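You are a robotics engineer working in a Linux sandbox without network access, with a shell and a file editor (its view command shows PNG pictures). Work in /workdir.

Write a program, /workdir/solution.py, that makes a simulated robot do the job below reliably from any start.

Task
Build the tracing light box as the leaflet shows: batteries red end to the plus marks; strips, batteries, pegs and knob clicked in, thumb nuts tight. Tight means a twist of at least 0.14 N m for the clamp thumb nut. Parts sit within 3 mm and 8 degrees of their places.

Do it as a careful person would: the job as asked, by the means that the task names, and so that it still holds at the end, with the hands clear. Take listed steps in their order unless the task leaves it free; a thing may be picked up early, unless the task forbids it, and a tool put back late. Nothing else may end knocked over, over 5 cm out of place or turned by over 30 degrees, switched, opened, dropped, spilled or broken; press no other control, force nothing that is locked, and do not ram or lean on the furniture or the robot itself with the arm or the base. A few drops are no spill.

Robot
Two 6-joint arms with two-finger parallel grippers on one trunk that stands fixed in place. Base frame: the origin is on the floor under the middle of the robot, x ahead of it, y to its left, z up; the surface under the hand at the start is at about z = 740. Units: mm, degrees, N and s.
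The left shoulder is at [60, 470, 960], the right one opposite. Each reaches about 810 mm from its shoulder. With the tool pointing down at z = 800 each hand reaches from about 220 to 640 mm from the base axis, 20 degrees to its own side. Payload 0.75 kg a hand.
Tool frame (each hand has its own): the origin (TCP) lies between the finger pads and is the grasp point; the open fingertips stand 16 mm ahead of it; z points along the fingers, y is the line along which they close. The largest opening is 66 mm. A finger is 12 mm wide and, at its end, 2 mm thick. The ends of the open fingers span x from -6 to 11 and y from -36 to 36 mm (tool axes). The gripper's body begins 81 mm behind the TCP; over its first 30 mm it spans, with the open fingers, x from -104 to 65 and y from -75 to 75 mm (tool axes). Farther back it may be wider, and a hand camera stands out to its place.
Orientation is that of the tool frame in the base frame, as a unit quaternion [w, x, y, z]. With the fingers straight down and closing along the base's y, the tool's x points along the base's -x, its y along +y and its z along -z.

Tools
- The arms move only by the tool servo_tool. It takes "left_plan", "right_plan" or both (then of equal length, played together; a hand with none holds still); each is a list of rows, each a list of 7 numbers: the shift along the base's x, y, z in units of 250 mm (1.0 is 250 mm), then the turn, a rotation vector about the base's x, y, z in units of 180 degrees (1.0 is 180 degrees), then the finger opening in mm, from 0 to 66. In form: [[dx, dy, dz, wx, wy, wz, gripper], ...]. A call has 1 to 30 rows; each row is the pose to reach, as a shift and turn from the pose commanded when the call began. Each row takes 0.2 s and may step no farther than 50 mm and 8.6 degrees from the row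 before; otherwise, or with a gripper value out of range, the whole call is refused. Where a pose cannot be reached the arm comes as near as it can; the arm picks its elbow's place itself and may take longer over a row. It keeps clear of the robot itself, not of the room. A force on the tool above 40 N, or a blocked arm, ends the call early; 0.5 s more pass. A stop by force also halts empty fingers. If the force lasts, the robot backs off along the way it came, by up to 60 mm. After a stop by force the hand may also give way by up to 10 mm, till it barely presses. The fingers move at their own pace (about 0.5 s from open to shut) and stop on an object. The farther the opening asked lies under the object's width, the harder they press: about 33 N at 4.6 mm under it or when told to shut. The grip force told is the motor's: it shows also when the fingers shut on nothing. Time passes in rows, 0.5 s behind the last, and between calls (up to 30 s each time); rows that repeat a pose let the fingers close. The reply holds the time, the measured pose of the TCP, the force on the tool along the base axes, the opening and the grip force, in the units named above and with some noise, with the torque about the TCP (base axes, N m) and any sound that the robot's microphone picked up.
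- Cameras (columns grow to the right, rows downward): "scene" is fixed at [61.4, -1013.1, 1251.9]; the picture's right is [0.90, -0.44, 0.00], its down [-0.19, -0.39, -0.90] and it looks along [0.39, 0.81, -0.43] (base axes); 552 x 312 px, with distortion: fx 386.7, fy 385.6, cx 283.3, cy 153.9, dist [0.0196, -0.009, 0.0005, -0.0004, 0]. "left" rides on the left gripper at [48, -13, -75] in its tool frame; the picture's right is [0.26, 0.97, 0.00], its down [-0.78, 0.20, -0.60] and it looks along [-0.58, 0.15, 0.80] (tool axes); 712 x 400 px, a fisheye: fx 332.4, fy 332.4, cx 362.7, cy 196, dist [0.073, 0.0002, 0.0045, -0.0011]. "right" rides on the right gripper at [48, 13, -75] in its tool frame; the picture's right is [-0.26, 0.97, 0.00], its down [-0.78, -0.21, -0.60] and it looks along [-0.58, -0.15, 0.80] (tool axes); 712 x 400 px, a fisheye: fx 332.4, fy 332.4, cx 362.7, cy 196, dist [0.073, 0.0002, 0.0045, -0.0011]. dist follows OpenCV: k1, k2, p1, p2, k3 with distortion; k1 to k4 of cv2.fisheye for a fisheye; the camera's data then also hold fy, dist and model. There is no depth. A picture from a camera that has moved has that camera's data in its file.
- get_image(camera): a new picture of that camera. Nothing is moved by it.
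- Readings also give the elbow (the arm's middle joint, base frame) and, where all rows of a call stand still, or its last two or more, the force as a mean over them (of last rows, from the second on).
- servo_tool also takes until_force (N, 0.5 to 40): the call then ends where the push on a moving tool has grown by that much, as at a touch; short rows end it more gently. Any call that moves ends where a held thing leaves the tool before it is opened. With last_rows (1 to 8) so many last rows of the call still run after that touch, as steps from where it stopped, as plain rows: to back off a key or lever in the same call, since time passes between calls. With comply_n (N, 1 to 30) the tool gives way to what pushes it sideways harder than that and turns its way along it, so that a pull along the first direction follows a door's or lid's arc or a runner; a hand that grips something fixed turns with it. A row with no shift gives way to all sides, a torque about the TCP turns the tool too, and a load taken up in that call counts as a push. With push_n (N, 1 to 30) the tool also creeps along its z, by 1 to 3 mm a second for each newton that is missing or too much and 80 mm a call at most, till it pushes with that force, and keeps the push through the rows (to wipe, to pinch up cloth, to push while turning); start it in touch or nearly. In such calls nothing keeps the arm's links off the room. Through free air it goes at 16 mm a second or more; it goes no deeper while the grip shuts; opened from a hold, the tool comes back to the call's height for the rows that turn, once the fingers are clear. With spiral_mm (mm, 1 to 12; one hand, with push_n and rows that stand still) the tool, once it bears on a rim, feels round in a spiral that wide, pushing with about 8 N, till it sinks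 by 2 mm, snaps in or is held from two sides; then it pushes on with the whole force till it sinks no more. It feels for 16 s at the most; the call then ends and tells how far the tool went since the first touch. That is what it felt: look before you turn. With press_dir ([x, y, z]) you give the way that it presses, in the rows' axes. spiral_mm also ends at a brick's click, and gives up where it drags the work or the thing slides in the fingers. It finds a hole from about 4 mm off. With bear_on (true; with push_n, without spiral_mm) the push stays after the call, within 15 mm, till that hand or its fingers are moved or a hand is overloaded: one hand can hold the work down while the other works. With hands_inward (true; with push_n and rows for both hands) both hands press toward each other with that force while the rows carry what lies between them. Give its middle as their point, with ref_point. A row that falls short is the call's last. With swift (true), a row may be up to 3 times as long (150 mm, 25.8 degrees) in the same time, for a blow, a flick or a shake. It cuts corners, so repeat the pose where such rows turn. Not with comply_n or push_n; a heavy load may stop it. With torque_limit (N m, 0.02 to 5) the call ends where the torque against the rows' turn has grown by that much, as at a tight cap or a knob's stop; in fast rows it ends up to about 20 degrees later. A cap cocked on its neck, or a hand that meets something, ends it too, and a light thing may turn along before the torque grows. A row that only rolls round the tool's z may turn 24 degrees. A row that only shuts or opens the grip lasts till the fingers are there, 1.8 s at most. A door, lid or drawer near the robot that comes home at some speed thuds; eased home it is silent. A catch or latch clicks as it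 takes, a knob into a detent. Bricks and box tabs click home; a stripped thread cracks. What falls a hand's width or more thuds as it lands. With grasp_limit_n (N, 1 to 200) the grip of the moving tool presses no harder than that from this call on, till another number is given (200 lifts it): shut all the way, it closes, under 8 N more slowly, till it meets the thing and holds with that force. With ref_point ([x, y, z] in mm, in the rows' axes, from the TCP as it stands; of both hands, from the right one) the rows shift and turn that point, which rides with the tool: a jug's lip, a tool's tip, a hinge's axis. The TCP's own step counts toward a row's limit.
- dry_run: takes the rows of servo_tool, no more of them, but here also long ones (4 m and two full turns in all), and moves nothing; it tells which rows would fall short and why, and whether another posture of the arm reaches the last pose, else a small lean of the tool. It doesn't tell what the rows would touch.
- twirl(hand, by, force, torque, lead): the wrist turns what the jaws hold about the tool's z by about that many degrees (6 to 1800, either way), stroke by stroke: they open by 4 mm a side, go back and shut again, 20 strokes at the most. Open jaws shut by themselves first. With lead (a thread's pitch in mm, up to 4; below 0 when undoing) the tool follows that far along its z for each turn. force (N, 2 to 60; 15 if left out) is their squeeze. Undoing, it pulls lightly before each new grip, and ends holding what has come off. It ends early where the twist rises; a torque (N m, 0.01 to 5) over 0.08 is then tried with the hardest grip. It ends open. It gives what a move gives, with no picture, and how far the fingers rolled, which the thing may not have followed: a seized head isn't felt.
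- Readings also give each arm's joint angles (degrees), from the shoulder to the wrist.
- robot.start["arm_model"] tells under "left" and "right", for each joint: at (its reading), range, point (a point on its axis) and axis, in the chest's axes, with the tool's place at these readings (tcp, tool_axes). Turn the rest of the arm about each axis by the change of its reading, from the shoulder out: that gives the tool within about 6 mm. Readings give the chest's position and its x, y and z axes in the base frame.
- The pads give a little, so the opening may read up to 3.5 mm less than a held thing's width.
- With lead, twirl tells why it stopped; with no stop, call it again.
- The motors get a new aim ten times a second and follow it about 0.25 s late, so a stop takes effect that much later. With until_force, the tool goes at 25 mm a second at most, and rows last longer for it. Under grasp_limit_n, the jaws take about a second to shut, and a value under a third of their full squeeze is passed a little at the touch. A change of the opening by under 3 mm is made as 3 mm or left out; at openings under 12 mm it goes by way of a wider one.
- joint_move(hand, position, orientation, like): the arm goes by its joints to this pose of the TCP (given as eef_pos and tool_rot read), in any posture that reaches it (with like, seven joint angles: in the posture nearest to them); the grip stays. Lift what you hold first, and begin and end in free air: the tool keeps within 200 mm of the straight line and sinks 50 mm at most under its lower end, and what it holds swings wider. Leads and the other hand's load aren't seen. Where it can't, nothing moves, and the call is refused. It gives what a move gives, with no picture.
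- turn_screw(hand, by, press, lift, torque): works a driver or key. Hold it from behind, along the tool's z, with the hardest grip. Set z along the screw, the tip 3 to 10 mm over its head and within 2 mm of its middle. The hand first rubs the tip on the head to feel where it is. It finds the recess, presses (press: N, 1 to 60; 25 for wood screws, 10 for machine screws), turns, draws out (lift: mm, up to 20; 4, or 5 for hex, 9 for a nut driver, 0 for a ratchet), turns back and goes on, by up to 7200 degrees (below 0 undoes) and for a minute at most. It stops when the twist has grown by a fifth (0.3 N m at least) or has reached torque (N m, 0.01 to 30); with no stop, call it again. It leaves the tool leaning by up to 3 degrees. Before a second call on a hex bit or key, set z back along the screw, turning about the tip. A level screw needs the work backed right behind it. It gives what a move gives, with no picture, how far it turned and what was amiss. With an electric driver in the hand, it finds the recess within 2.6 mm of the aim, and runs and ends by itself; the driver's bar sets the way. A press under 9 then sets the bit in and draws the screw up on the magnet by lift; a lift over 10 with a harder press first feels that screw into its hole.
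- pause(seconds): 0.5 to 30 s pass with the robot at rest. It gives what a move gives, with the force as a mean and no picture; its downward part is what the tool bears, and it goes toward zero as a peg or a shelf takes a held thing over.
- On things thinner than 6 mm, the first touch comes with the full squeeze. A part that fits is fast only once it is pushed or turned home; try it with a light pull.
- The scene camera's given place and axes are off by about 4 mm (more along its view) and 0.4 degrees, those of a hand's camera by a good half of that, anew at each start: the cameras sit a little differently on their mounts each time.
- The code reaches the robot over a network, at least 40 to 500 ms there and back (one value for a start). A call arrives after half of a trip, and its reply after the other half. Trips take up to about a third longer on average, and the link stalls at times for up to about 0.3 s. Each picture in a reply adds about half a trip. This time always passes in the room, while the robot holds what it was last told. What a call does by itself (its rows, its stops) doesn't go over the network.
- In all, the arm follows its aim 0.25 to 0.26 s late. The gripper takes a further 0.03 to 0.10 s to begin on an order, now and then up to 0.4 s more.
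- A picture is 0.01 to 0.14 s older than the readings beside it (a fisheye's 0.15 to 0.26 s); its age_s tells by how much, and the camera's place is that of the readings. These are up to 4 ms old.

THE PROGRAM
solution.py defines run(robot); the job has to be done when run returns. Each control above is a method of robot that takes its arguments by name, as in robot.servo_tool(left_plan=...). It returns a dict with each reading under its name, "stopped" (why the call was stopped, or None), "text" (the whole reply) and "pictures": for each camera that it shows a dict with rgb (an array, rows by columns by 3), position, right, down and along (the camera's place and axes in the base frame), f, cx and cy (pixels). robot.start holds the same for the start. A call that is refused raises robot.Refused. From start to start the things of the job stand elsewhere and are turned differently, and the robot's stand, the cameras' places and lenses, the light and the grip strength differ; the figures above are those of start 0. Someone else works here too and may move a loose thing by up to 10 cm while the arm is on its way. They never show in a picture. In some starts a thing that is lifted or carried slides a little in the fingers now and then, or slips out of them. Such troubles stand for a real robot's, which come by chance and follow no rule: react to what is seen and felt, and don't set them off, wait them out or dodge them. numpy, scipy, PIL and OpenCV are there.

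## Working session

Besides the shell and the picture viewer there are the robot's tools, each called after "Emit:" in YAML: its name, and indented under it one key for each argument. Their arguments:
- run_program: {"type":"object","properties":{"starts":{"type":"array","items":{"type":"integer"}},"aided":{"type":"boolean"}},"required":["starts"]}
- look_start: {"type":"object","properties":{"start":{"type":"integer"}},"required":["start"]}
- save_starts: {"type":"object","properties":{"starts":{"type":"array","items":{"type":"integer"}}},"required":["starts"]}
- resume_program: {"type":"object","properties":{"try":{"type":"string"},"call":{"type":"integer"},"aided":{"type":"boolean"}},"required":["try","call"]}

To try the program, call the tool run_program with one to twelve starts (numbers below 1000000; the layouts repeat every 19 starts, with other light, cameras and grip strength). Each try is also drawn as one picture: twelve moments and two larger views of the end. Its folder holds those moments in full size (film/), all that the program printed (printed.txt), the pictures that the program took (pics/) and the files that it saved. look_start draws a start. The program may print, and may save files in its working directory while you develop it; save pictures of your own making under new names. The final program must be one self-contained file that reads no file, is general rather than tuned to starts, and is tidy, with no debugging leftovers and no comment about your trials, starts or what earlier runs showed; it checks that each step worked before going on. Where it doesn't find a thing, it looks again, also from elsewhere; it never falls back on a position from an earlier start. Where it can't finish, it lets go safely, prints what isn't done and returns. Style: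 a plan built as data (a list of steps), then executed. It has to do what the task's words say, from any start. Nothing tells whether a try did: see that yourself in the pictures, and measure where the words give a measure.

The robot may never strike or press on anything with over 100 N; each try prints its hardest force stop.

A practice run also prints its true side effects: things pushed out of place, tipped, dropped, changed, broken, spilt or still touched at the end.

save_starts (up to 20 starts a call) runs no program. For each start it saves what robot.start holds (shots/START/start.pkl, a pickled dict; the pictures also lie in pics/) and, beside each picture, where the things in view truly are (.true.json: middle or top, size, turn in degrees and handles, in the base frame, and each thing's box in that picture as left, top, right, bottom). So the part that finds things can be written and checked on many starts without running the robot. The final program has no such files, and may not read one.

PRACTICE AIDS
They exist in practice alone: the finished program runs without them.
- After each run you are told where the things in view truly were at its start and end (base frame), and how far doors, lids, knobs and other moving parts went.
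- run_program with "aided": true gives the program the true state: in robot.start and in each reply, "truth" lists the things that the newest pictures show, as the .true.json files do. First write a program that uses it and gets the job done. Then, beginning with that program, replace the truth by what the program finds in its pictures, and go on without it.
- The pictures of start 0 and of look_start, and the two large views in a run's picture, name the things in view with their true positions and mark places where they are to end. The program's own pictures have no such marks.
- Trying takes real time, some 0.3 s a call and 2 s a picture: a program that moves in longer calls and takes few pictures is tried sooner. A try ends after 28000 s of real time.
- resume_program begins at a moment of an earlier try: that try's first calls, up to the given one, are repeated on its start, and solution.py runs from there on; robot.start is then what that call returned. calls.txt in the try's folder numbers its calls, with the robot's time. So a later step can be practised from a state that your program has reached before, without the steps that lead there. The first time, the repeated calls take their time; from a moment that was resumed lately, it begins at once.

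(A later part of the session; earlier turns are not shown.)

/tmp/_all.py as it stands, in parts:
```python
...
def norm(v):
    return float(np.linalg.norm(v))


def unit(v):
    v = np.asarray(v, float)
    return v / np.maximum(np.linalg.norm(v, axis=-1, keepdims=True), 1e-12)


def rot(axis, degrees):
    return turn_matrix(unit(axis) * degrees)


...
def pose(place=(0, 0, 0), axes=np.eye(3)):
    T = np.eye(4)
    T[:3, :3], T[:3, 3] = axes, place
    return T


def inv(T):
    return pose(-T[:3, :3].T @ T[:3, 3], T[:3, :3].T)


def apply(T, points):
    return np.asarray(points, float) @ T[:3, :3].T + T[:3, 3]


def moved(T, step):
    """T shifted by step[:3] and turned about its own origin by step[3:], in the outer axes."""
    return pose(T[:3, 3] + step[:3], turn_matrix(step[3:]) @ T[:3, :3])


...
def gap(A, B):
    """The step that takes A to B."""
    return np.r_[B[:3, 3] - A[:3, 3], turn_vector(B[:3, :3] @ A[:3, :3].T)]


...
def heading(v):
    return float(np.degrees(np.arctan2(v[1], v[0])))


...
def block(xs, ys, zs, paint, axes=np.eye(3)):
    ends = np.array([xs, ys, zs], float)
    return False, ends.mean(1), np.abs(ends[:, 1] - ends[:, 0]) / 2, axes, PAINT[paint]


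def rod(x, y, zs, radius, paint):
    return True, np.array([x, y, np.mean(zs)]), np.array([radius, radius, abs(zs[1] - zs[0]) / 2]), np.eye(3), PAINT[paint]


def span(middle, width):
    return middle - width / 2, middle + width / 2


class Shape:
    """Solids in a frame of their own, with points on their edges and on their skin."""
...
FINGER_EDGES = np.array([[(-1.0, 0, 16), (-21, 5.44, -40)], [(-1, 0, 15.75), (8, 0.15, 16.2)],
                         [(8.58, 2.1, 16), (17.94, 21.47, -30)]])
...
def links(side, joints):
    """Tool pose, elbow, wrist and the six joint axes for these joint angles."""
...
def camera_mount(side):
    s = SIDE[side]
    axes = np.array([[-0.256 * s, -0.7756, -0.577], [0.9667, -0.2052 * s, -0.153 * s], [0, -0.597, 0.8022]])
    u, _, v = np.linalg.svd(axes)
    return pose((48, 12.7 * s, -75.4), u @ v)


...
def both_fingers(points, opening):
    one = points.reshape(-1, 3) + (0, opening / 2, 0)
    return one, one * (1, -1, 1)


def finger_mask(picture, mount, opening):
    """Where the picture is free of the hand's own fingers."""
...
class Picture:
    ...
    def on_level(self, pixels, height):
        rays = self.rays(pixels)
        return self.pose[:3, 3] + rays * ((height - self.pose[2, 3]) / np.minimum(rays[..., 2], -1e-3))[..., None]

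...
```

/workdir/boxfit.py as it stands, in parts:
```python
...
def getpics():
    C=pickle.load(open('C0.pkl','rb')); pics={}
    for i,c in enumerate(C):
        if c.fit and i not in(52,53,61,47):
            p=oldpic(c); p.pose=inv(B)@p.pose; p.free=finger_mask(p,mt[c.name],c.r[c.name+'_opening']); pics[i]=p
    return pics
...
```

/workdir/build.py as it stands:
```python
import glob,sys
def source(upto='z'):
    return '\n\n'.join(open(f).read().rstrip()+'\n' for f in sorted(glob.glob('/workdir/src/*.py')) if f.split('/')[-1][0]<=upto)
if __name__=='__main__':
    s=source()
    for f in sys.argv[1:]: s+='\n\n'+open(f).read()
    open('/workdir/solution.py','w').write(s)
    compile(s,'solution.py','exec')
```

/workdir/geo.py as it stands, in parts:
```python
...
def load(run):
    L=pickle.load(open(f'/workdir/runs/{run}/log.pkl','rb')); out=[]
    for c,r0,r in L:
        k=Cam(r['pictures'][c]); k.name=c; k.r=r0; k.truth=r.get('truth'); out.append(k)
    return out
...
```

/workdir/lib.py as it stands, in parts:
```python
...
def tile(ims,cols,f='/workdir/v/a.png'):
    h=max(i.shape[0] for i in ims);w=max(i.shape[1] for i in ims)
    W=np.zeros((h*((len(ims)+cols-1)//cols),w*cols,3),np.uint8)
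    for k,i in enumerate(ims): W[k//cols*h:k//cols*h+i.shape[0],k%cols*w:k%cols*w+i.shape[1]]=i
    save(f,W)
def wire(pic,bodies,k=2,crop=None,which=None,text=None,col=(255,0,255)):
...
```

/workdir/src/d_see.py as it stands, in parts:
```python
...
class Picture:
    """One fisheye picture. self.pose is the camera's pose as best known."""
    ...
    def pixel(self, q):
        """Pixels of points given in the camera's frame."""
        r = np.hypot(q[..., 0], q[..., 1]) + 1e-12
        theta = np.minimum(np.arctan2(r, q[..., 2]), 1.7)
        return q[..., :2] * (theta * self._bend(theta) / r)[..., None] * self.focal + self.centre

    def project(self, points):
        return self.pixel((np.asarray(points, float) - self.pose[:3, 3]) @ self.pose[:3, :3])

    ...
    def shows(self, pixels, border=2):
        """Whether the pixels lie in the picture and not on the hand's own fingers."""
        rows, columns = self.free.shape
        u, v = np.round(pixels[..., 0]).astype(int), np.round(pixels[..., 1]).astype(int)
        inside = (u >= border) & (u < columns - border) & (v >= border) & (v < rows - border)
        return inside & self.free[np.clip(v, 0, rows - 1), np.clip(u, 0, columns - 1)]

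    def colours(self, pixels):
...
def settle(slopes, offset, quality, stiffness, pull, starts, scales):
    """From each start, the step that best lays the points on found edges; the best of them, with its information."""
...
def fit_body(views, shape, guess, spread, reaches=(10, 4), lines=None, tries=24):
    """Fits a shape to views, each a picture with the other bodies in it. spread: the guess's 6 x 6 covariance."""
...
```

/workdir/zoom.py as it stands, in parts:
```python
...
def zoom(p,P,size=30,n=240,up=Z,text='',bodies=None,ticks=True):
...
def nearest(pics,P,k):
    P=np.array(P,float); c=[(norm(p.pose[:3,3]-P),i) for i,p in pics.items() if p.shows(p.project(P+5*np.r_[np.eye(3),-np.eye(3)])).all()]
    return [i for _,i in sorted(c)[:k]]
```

View /workdir/v/a.png

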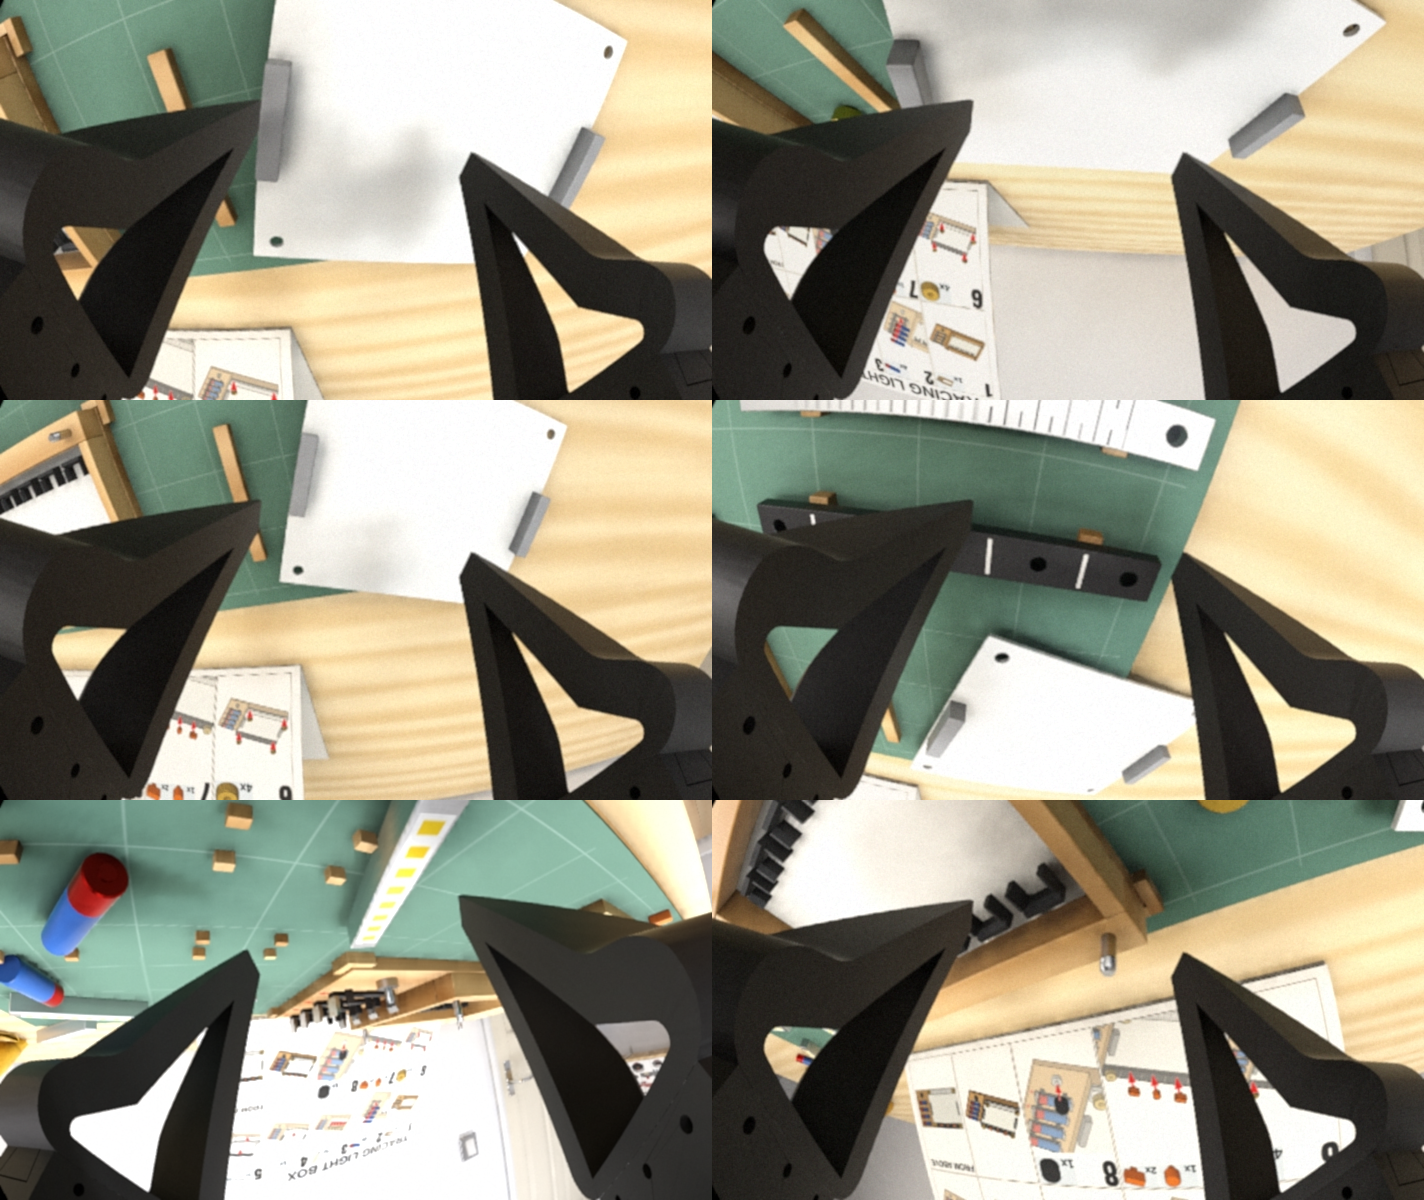

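```bash
cd /workdir; sed -i '/shiny_side/d' src/d_see.py
cat > src/e_things.py <<'EOF'
# ----------------------------------------------------------------------------------------------
# The kit. All places are in the board's frame: on the mat, under the middle of the four studs
# ----------------------------------------------------------------------------------------------

TABLE_LEVEL = -9.0
MAT_X, MAT_Y = (-225, 105), (-410, 320)
STUDS = [(70, -79), (70, 79), (-70, -79), (-70, 79)]
HOLDERS_X, HOLDERS_Y, SHAFT_X = (-26, 4, 34, 64), -135, -59
POCKETS_Y = (-58, -29, 0, 29, 58)
RACK_X = -185
WALL_TOP, STUD_TOP = 29.6, 47.5
BOTH = (-1, 1)


def board_solids():
    parts = [block(MAT_X, MAT_Y, (-2, 0), "mat"), block(MAT_X, MAT_Y, (TABLE_LEVEL, -2), "wood"),
             block((-80, 80), (-175, 90), (0, 10), "wood"), block((-60, 60), (-82, 82), (9, 10.3), "white"),
             rod(SHAFT_X, HOLDERS_Y, (10, 16), 8, "alloy"), rod(SHAFT_X, HOLDERS_Y, (16, 26), 3, "steel"),
             block(span(RACK_X, 20), (-75, 75), (0, 8.8), "wood")]
    parts += [rod(RACK_X, y, (8.3, 8.85), 3.4, "hole") for y in (-56, 0, 56)]
    parts += [rod(x, y, (WALL_TOP, STUD_TOP), 2.8, "steel") for x, y in STUDS]
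    for s in BOTH:
        parts += [block((s * 60, s * 80), (-90, 90), (10, WALL_TOP), "wood"),
                  block((-60, 60), (s * 82, s * 90), (10, WALL_TOP), "wood"),
                  block(span(0, 90), span(225 + s * 57, 7), (0, 8), "wood")]
        parts += [block(span(x, 25.3), span(225 + s * 60, 9.5), (0, 7.5), "wood") for x in (-180, -120)]
        for y in POCKETS_Y:
            parts += [block((s * 49, s * 53), span(y, 18.6), (10, 18.6), "black")]
            parts += [block((s * 38, s * 49), (y + t * 7, y + t * 9.3), (10, 17.8), "black") for t in BOTH]
        for y, t in ((-175.7, -1), (90.7, 1)):
            parts += [block((s * 80.7, s * 86.6), (y - t * 14, y + t * 5.9), (0, 7.7), "wood"),
                      block((s * 66.7, s * 80.7), (y, y + t * 5.9), (0, 7.7), "wood")]
        parts += [block(span(x + s * 9.5, 4.4), span(y + t * 18, 4.4), (0, 4.7), "wood")
                  for x in (-170, -95) for y in (-245, -340.3) for t in BOTH]
    for x in HOLDERS_X:
        parts += [block(span(x, 8), span(HOLDERS_Y, 54), (10, 13.4), "black"),
                  block(span(x, 8), span(-169.4, 2), (10, 10.2), "red"),
                  block(span(x, 2), span(-169.4, 8), (10, 10.2), "red")]
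        for s in BOTH:
            parts += [block(span(x, 12), (HOLDERS_Y + s * 26, HOLDERS_Y + s * 29), (10, 28), "steel")]
            parts += [block((x + t * 7.6, x + t * 10.3), span(HOLDERS_Y + s * 18, 5.6), (10, 20.9), "black") for t in BOTH]
    return parts


def grid_lines():
    marks = [(x, y, 0, 0, 1, 0) for x in np.arange(-210.2, 100, 50) for y in np.arange(-405, 315, 2.0)]
    marks += [(x, y, 0, 1, 0, 0) for y in np.arange(-390.2, 315, 50) for x in np.arange(-220, 100, 2.0)]
    return np.split(np.array(marks), 2, axis=1)


BOARD, GRID, HERE = Shape(board_solids()), grid_lines(), np.eye(4)
EOF
cat > src/f_rig.py <<'EOF'
# ----------------------------------------------------------------------------------------------
# What is known of the robot's errors and of its place at the board
# ----------------------------------------------------------------------------------------------

class Calibration:
    """A Kalman filter. For each arm: joint offsets, joint play and camera mount; then the base's pose."""

    OFFSET = np.array([1.0, 1.0, 1.0, 2.2, 2.2, 2.2])
    PLAY = np.array([0.08, 0.05, 0.05, 0.15, 0.12, 0.15])
    MOUNT = np.array([2.0, 2.0, 2.0, 0.2, 0.2, 0.2])
    BASE = np.array([40.0, 40.0, 8.0, 0.05, 0.05, 5.0])
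    FIRST = dict(left=0, right=18)

    def __init__(self):
        self.base = pose((0, 0, -749))
        self.state = np.zeros(42)
        self.spread = np.diag(np.r_[np.tile(np.r_[self.OFFSET, self.PLAY, self.MOUNT], 2), self.BASE] ** 2)

    def offsets(self, side, state=None):
        own = (self.state if state is None else state)[self.FIRST[side]:]
        return own[:6] + own[6:12]

    def mount(self, side, state=None):
        return moved(camera_mount(side), (self.state if state is None else state)[self.FIRST[side] + 12:][:6])

    def base_pose(self, state=None):
        return moved(HERE, (self.state if state is None else state)[36:]) @ self.base

    def tool(self, side, joints, told, state=None):
        """The tool's pose at the board, from its joint angles and its pose as told."""
        bent = links(side, joints + self.offsets(side, state))[0] @ inv(links(side, joints)[0])
        return self.base_pose(state) @ bent @ told

    def camera(self, side, joints, told, state=None):
        return self.tool(side, joints, told, state) @ self.mount(side, state)

    def board_slopes(self, side, joints, told):
        """How the board seems to step in a picture for a change of each entry of the state."""
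        here = self.camera(side, joints, told)
        slopes = np.zeros((6, 42))
        for k in np.r_[self.FIRST[side]:self.FIRST[side] + 18, 36:42]:
            there = self.camera(side, joints, told, self.state + 1e-3 * np.eye(42)[k])
            slopes[:, k] = gap(HERE, here @ inv(there)) / 1e-3
        return slopes

    def learn(self, slopes, step, information):
        """Takes in a step that was fitted with this filter's own spread as its prior."""
        gain = self.spread @ slopes.T
        prior = slopes @ gain
        self.state = self.state + gain @ np.linalg.solve(prior, step)
        self.spread = self.spread - gain @ np.linalg.solve(np.eye(6) + information @ prior, information) @ gain.T
        self.spread = (self.spread + self.spread.T) / 2

    def arm_moved(self, side, change):
        """The play in the joints is the less known the farther they have turned."""
        own = self.FIRST[side] + 6 + np.arange(6)
        kept = np.ones(42)
        kept[own] = np.exp(-(np.abs(change) + 0.2 * np.abs(change).max()) / 8)
        self.state *= kept
        self.spread *= np.outer(kept, kept)
        self.spread[own, own] += self.PLAY ** 2 * (1 - kept[own] ** 2)

    def board_moved(self, by, degrees):
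        self.spread[36:, 36:] += np.diag(np.array([by, by, 0, 0, 0, degrees]) ** 2)


def is_mat(rgb):
    r, g, b = np.moveaxis(rgb, -1, 0)
    return (g > 1.1 * r + 3) & (g > 1.02 * b) & (g > 45)


def rough_board(pictures):
    """The board's pose in the pictures' frame to a few centimetres, from where they show the green mat."""
    cell, size = 6, 260
    votes, seen = np.zeros((size, size), np.float32), np.zeros((size, size), np.float32)
    centre = np.mean([p.pose[:2, 3] for p in pictures], 0)
    ground = np.dstack([*np.meshgrid(*[(np.arange(size) - size / 2) * cell] * 2), np.zeros((size, size))])
    ground[..., :2] += centre
    for picture in pictures:
        pixels = picture.project(ground)
        shown = picture.shows(pixels) & (np.linalg.norm(ground - picture.pose[:3, 3], axis=2) < 2.5 * picture.pose[2, 3])
        votes += shown * np.where(is_mat(picture.colours(pixels)), 1.0, -0.6)
        seen += shown
    best = (0.0, None)
    for yaw in range(-24, 25, 3):
        x, y, _ = np.moveaxis((ground - np.r_[centre, 0])[50:-50, 50:-50] @ rot(Z, yaw), -1, 0)
        mat = (x > MAT_X[0]) & (x < MAT_X[1]) & (y > MAT_Y[0]) & (y < MAT_Y[1])
        template = (mat & ~((np.abs(x) < 85) & (y > -180) & (y < 95))).astype(np.float32)
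        _, score, _, at = cv2.minMaxLoc(cv2.matchTemplate(votes / np.maximum(seen, 1), template, cv2.TM_CCORR))
        if score > best[0]:
            best = score, pose(np.r_[centre + (np.array(at) - 50) * cell, 0], rot(Z, yaw))
    return best[1] if best[0] > 300 else None


def finger_step(picture, mount, opening, spread):
    """The step of the camera's mount that lays the fingers' edges on those in the picture, with its information."""
    along = [np.linspace(0.04, 0.85, 22), np.linspace(0.2, 0.8, 8), np.linspace(0.04, 0.85, 22)]
    points = np.vstack([a + (b - a) * u[:, None] for (a, b), u in zip(FINGER_EDGES, along)])
    runs = np.repeat(unit(FINGER_EDGES[:, 1] - FINGER_EDGES[:, 0]), [len(u) for u in along], axis=0)
    ahead, inner = (np.vstack(both_fingers(p, opening)) for p in (points + 0.3 * runs, np.tile((3, 3, 3), (len(points), 1))))
    points = np.vstack(both_fingers(points, opening))
    step, information = np.zeros(6), np.zeros((6, 6))
    for reach in (18, 9, 4, 2):
        def pixels_at(where, change):
            return picture.pixel(apply(inv(moved(mount, step + change)), where))
        pixels = pixels_at(points, 0)
        normal = unit(pixels_at(ahead, 0) - pixels)[:, ::-1] * (1, -1)
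        normal *= np.sign(((pixels - pixels_at(inner, 0)) * normal).sum(1))[:, None]
        steps = np.arange(-reach - 2, reach + 2.1, 0.25)
        grey = picture.colours(pixels[:, None] + steps[:, None] * normal[:, None]).mean(2).clip(1) + 60
        rise = np.log(grey[:, 8:] / grey[:, :-8]) * (grey[:, :-8] < 190)
        near = np.exp(-0.5 * ((np.arange(rise.shape[1]) - rise.argmax(1)[:, None]) / 5) ** 2)
        share = near * np.maximum(grey[:, 8:] - grey[:, :-8], 0) ** 2
        offset = (share * steps[4:-4]).sum(1) / (share.sum(1) + 1e-9)
        slopes = np.column_stack([((pixels_at(points, 0.01 * e) - pixels) * normal).sum(1) / 0.01 for e in np.eye(6)])
        change, information, like = settle(slopes, offset[:, None], 1.0 * (rise.max(1) > 0.2)[:, None], np.linalg.inv(spread),
                                           -step, np.zeros((1, 6)), np.geomspace(reach / 1.5, 0.8, 6))
        step = step + change
    return (step, information) if like.mean() > 0.55 else None
EOF
cat > dev/t_find.py <<'EOF'
from lib import *
import sys,glob
def read(r,h): return pose(r[h+'_eef_pos'],Rotation.from_quat(np.roll(r[h+'_tool_rot'],-1)).as_matrix())
ims=[]
for s in [int(a) for a in sys.argv[1:]] or range(19):
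    r=pickle.load(open(f'shots/{s}/start.pkl','rb')); cal=Calibration(); ps=[]; t0=time.time()
    for h in ('left','right'):
        p=Picture(r['pictures'][h]); p.side=h; p.joints=np.delete(r[h+'_joint angles'],2); p.tool=p.told@inv(camera_mount(h)); ps.append(p)
        k=cal.FIRST[h]+12; H=np.eye(42)[k:k+6]; f=finger_step(p,cal.mount(h),r[h+'_opening'],H@cal.spread@H.T)
        if f: cal.learn(H,*f)
        else: print('nofinger')
        p.free=finger_mask(p,cal.mount(h),r[h+'_opening']); p.pose=cal.camera(h,p.joints,p.tool)
    B=rough_board(ps); cal.base=inv(B)@cal.base; out=f'{s} {B[:2,3]} {heading(B[:,0]):.0f}'
    cal.spread[36:,36:]=np.diag(np.array([12,12,5,.05,.05,2.5])**2)
    for p in ps:
        p.pose=cal.camera(p.side,p.joints,p.tool); H=cal.board_slopes(p.side,p.joints,p.tool); S=H@cal.spread@H.T
        f0=fit_body([(p,[])],BOARD,HERE,S,(40,20),None,100)
        f=fit_body([(p,[])],BOARD,f0.pose,S/16,(12,6,3),GRID,60)
        p.pose=inv(f.pose)@p.pose
        out+=f' | {f0.match:.2f} {f.match:.2f} {f.count} {gap(HERE,f.pose).round(0)}'
        ims.append(wire(p,[(BOARD,HERE)],1,text=f'{s} {f.match:.2f}'))
    print(out,'%.1fs'%(time.time()-t0))
tile(ims[:12],3)
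EOF
./py dev/t_find.py
```

```text
0 [509.45 -81.78] 0 | 0.43 0.47 1555 [-1. 14.  5. -2. -1.  3.] | 0.52 0.50 1591 [ 7.  1. -8. -2. -0. -2.] 0.6s
1 [506.67   7.89] -3 | 0.55 0.49 1813 [ 4. -3. -5.  3. -1.  1.] | 0.51 0.45 1654 [-2. -5.  8.  3.  0.  1.] 0.6s
2 [542.42  -5.48] 3 | 0.33 0.46 1521 [  1.   9. -13.  -1.   4.   1.] | 0.49 0.44 1716 [15. -2.  6.  1. -1. -3.] 0.6s
3 [493.27 100.24] -3 | 0.53 0.50 2031 [14.  3. -1.  1.  0.  6.] | 0.56 0.55 1619 [ 10. -12.   0.   2.   3.  -0.] 0.6s
4 [563.96  37.43] 3 | 0.49 0.46 1908 [-7.  6. -1.  2. -1. -5.] | 0.54 0.50 1650 [ 4.  0.  2. -2. -3. -1.] 0.6s
5 [498.92 -67.28] 3 | 0.43 0.41 1552 [-8.  5. -3. -2.  3. -3.] | 0.53 0.54 1830 [ 8. -1. -4. -2. -1. -2.] 0.6s
6 [506.18 108.79] 0 | 0.58 0.54 1832 [ 2. -3. -2.  2. -0.  0.] | 0.59 0.61 1677 [ -5. -15.  -1.  -0.  -0.   2.] 0.6s
7 [494.69  93.43] 3 | 0.55 0.50 1857 [ -7.   3. -11.  -0.   3.  -2.] | 0.52 0.52 1859 [ 25. -13.   3.  -1.  -2.  -5.] 0.7s
8 [531.85  42.99] 0 | 0.42 0.43 1870 [ 11.  13. -14.  -1.   4.   4.] | 0.51 0.49 1790 [ 10. -10. -10.   0.   3.  -1.] 0.6s
9 [506.53 142.23] -3 | 0.53 0.40 1178 [-6.  0. -2. -1.  2.  5.] | 0.52 0.44 1570 [-1.  8.  8.  2. -0.  2.] 0.6s
10 [519.74 -26.19] 3 | 0.41 0.44 1733 [-3. 33. -5.  2. -1. -3.] | 0.55 0.45 1844 [ 1.  1. -1. -3. -3. -1.] 0.6s
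11 [525.79  69.08] 6 | 0.40 0.41 1707 [ -3.   1. -11.  -4.   5.  -5.] | 0.29 0.36 1750 [13. -3.  5.  2.  0. -2.] 0.6s
12 [505.51  97.34] 3 | 0.57 0.53 1808 [-9. -2. -6.  1.  1. -4.] | 0.55 0.56 1885 [-12.  -2.  -3.  -1.  -0.   2.] 0.7s
13 [490.99  43.77] 3 | 0.49 0.42 1630 [-7. -5. -6. -0.  3. -6.] | 0.53 0.58 1706 [18. -7.  2.  0. -0. -4.] 0.7s
14 [558.46  31.86] 0 | 0.52 0.52 1873 [ -6.  25. -10.   4.   1.  -2.] | 0.50 0.44 1850 [-0.  3. -0. -1. -1.  0.] 0.7s
15 [505.08  83.36] 3 | 0.50 0.43 1325 [13. -2.  8. -3. -0.  2.] | 0.49 0.50 1817 [-2. 24.  3.  0. -1. -0.] 0.6s
16 [548.36  42.19] 6 | 0.50 0.46 1854 [22. 12.  3.  3. -2. -6.] | 0.50 0.45 1934 [ 9.  2.  2. -2. -2. -3.] 0.7s
17 [503.47  77.75] -3 | 0.55 0.51 1804 [12.  4.  7. -1. -2.  4.] | 0.50 0.46 1851 [ -9.   3. -11.  -1.   2.   3.] 0.7s
18 [516.61  -1.2 ] 0 | 0.49 0.44 1700 [-4.  2. -1.  3. -2. -1.] | 0.57 0.52 1584 [-9. -0.  5.  0. -2.  2.] 0.6s
```

View /workdir/v/a.png

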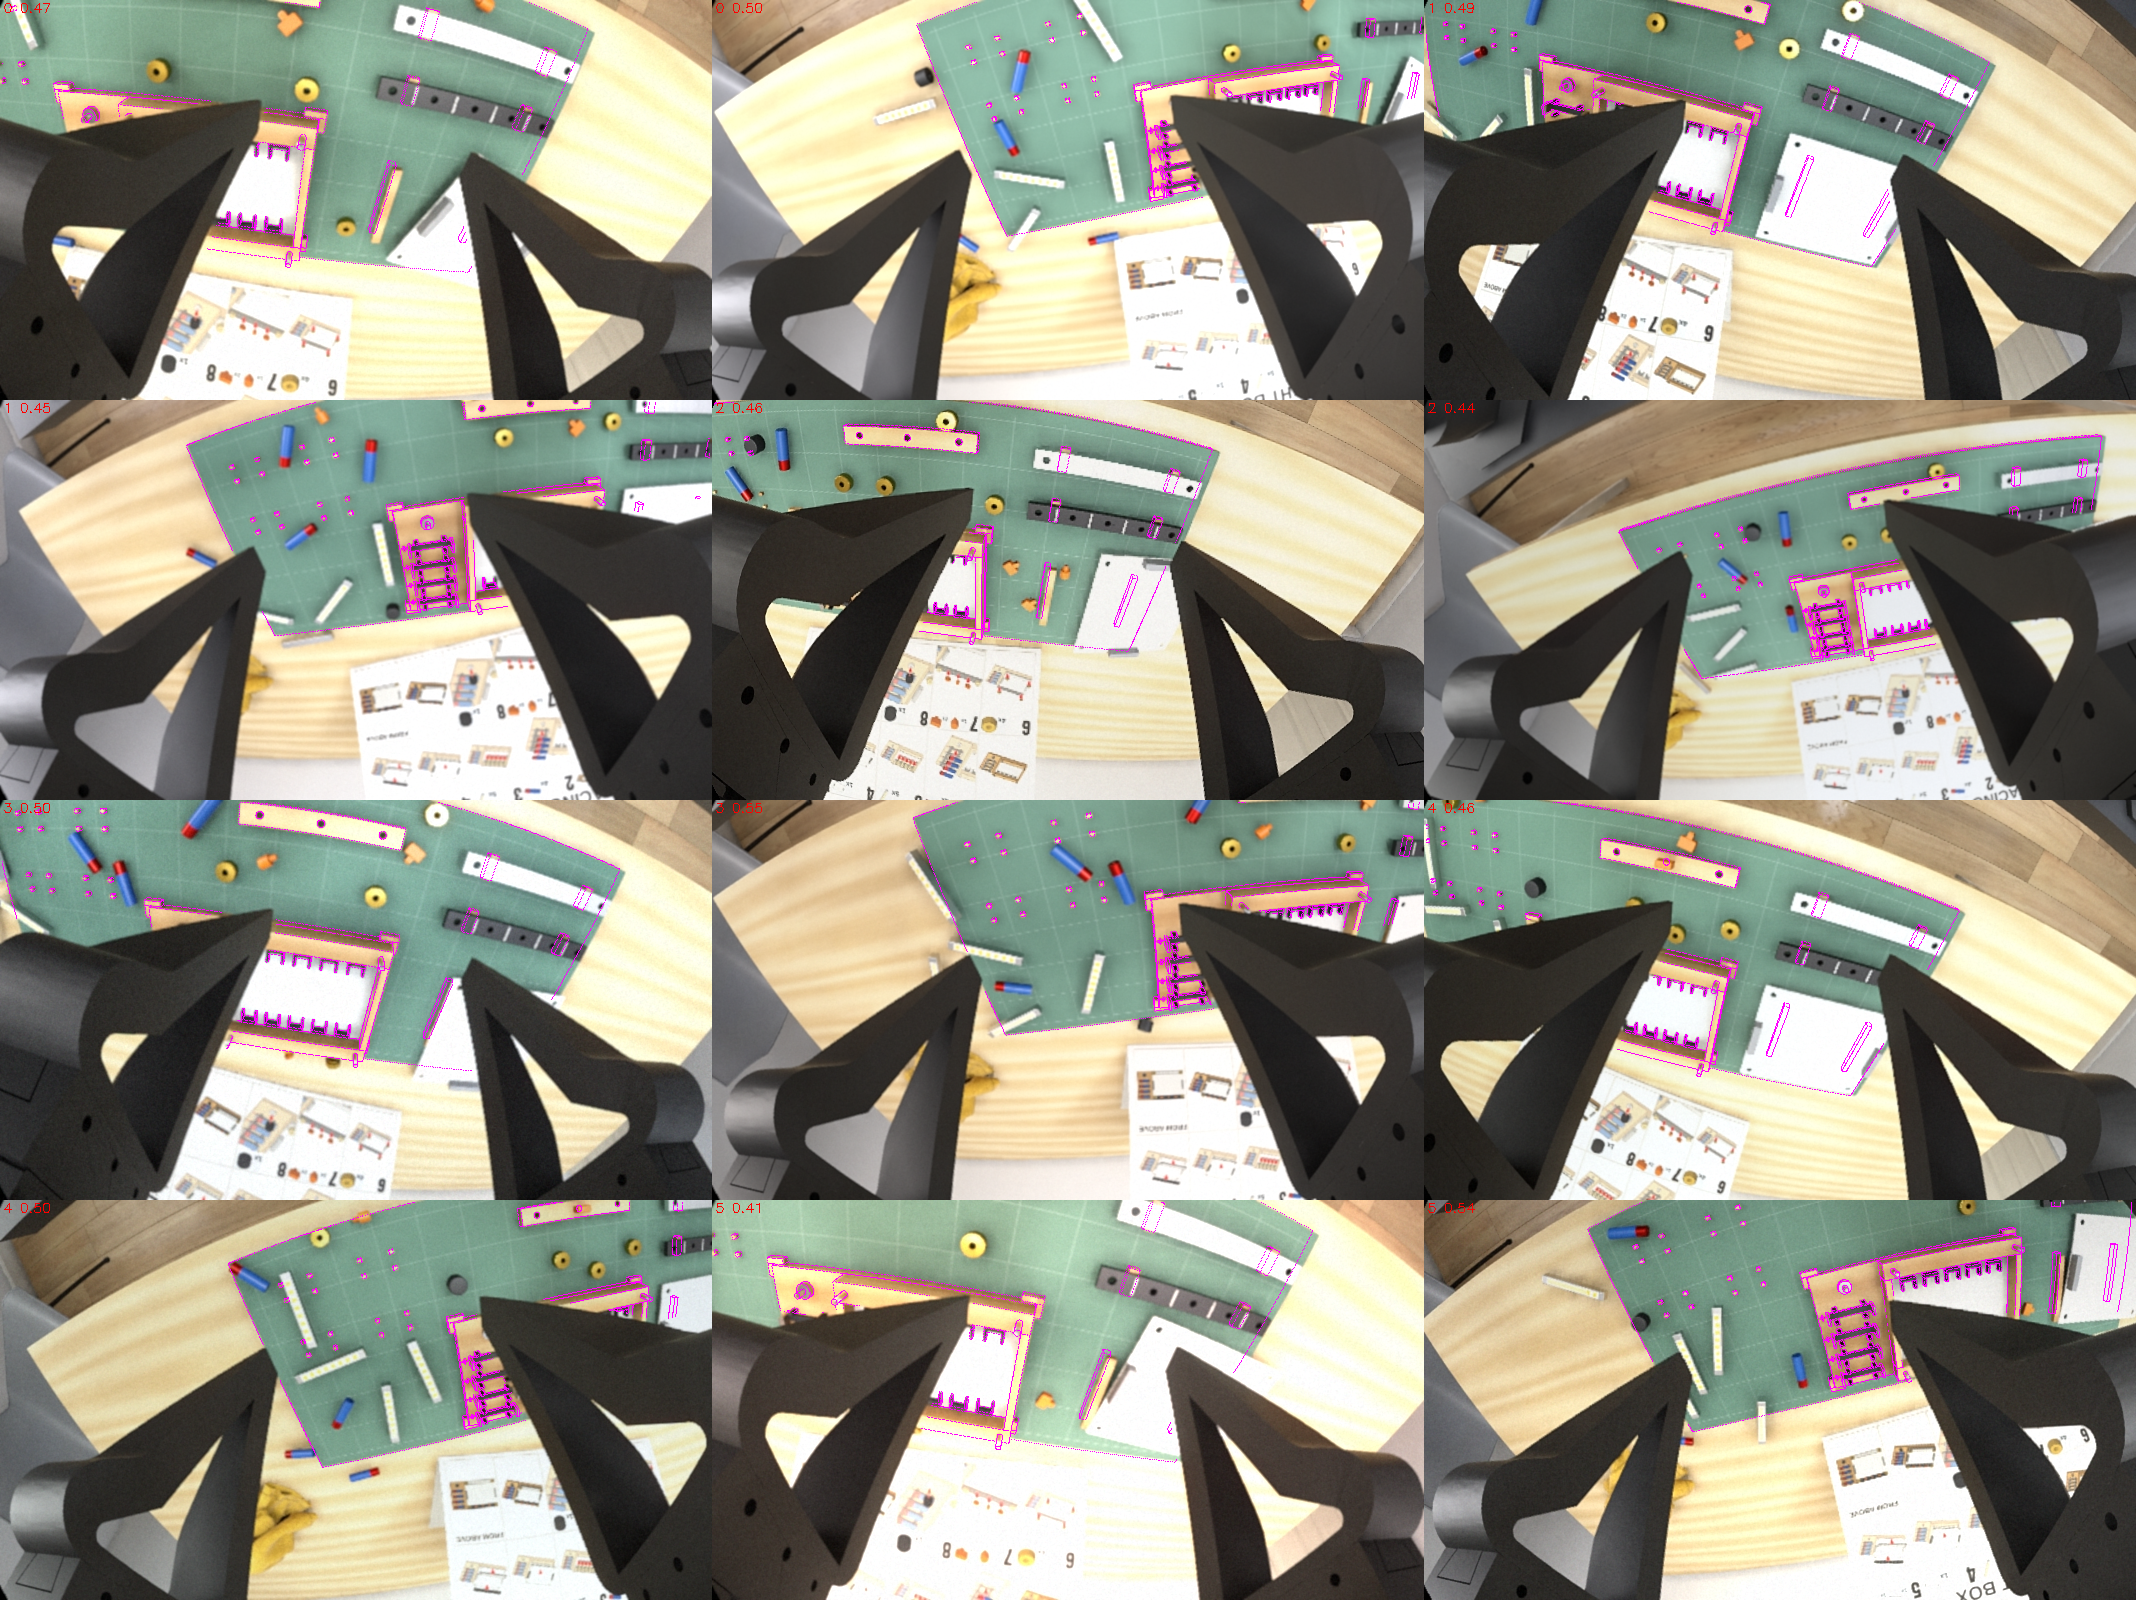

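```bash
cd /workdir; cat > dev/z1.py <<'EOF'
from boxfit import *
from zoom import *
pics=getpics(); ps=pickle.load(open('poses.pkl','rb'))
for i in pics: pics[i].pose=ps[i]
# orange blobs
pts=[]
for i,p in pics.items():
    r,g,b=np.moveaxis(p.image,-1,0); m=((r>1.55*g)&(g>1.3*b)&(r>120)&p.free).astype(np.uint8)
    n,l,st,c=cv2.connectedComponentsWithStats(m)
    for k in range(1,n):
        if st[k,4]>150: pts.append(p.on_level(c[k],5)[:2].round())
print(np.array(sorted(map(tuple,pts))).astype(int).tolist())
ims=[]
for P,s in (((-136,-307,7),64),((-168,-212,7),64),((-150,-165,7),40),((-106,76,7),36)):
    for i in nearest(pics,P,5): ims.append(zoom(pics[i],P,s,240,text=str(i)))
tile(ims,5)
EOF
./py dev/z1.py
```

```text
[[-214, 13], [-213, 199], [-213, 204], [-211, 200], [-210, 204], [-160, 52], [-159, 53], [-158, 59], [-156, 47], [-156, 51], [-154, 58], [-151, -299], [-151, -299], [-150, -295], [-148, -290], [6, -169], [7, -170], [7, -166], [9, -169], [9, -169], [39, -168], [39, -166], [65, -486], [66, -168], [126, -275], [129, -274], [129, -274], [134, -276], [1365, 345], [2501, -1019], [2601, -745], [98766, -24700], [100853, -13963]]
```

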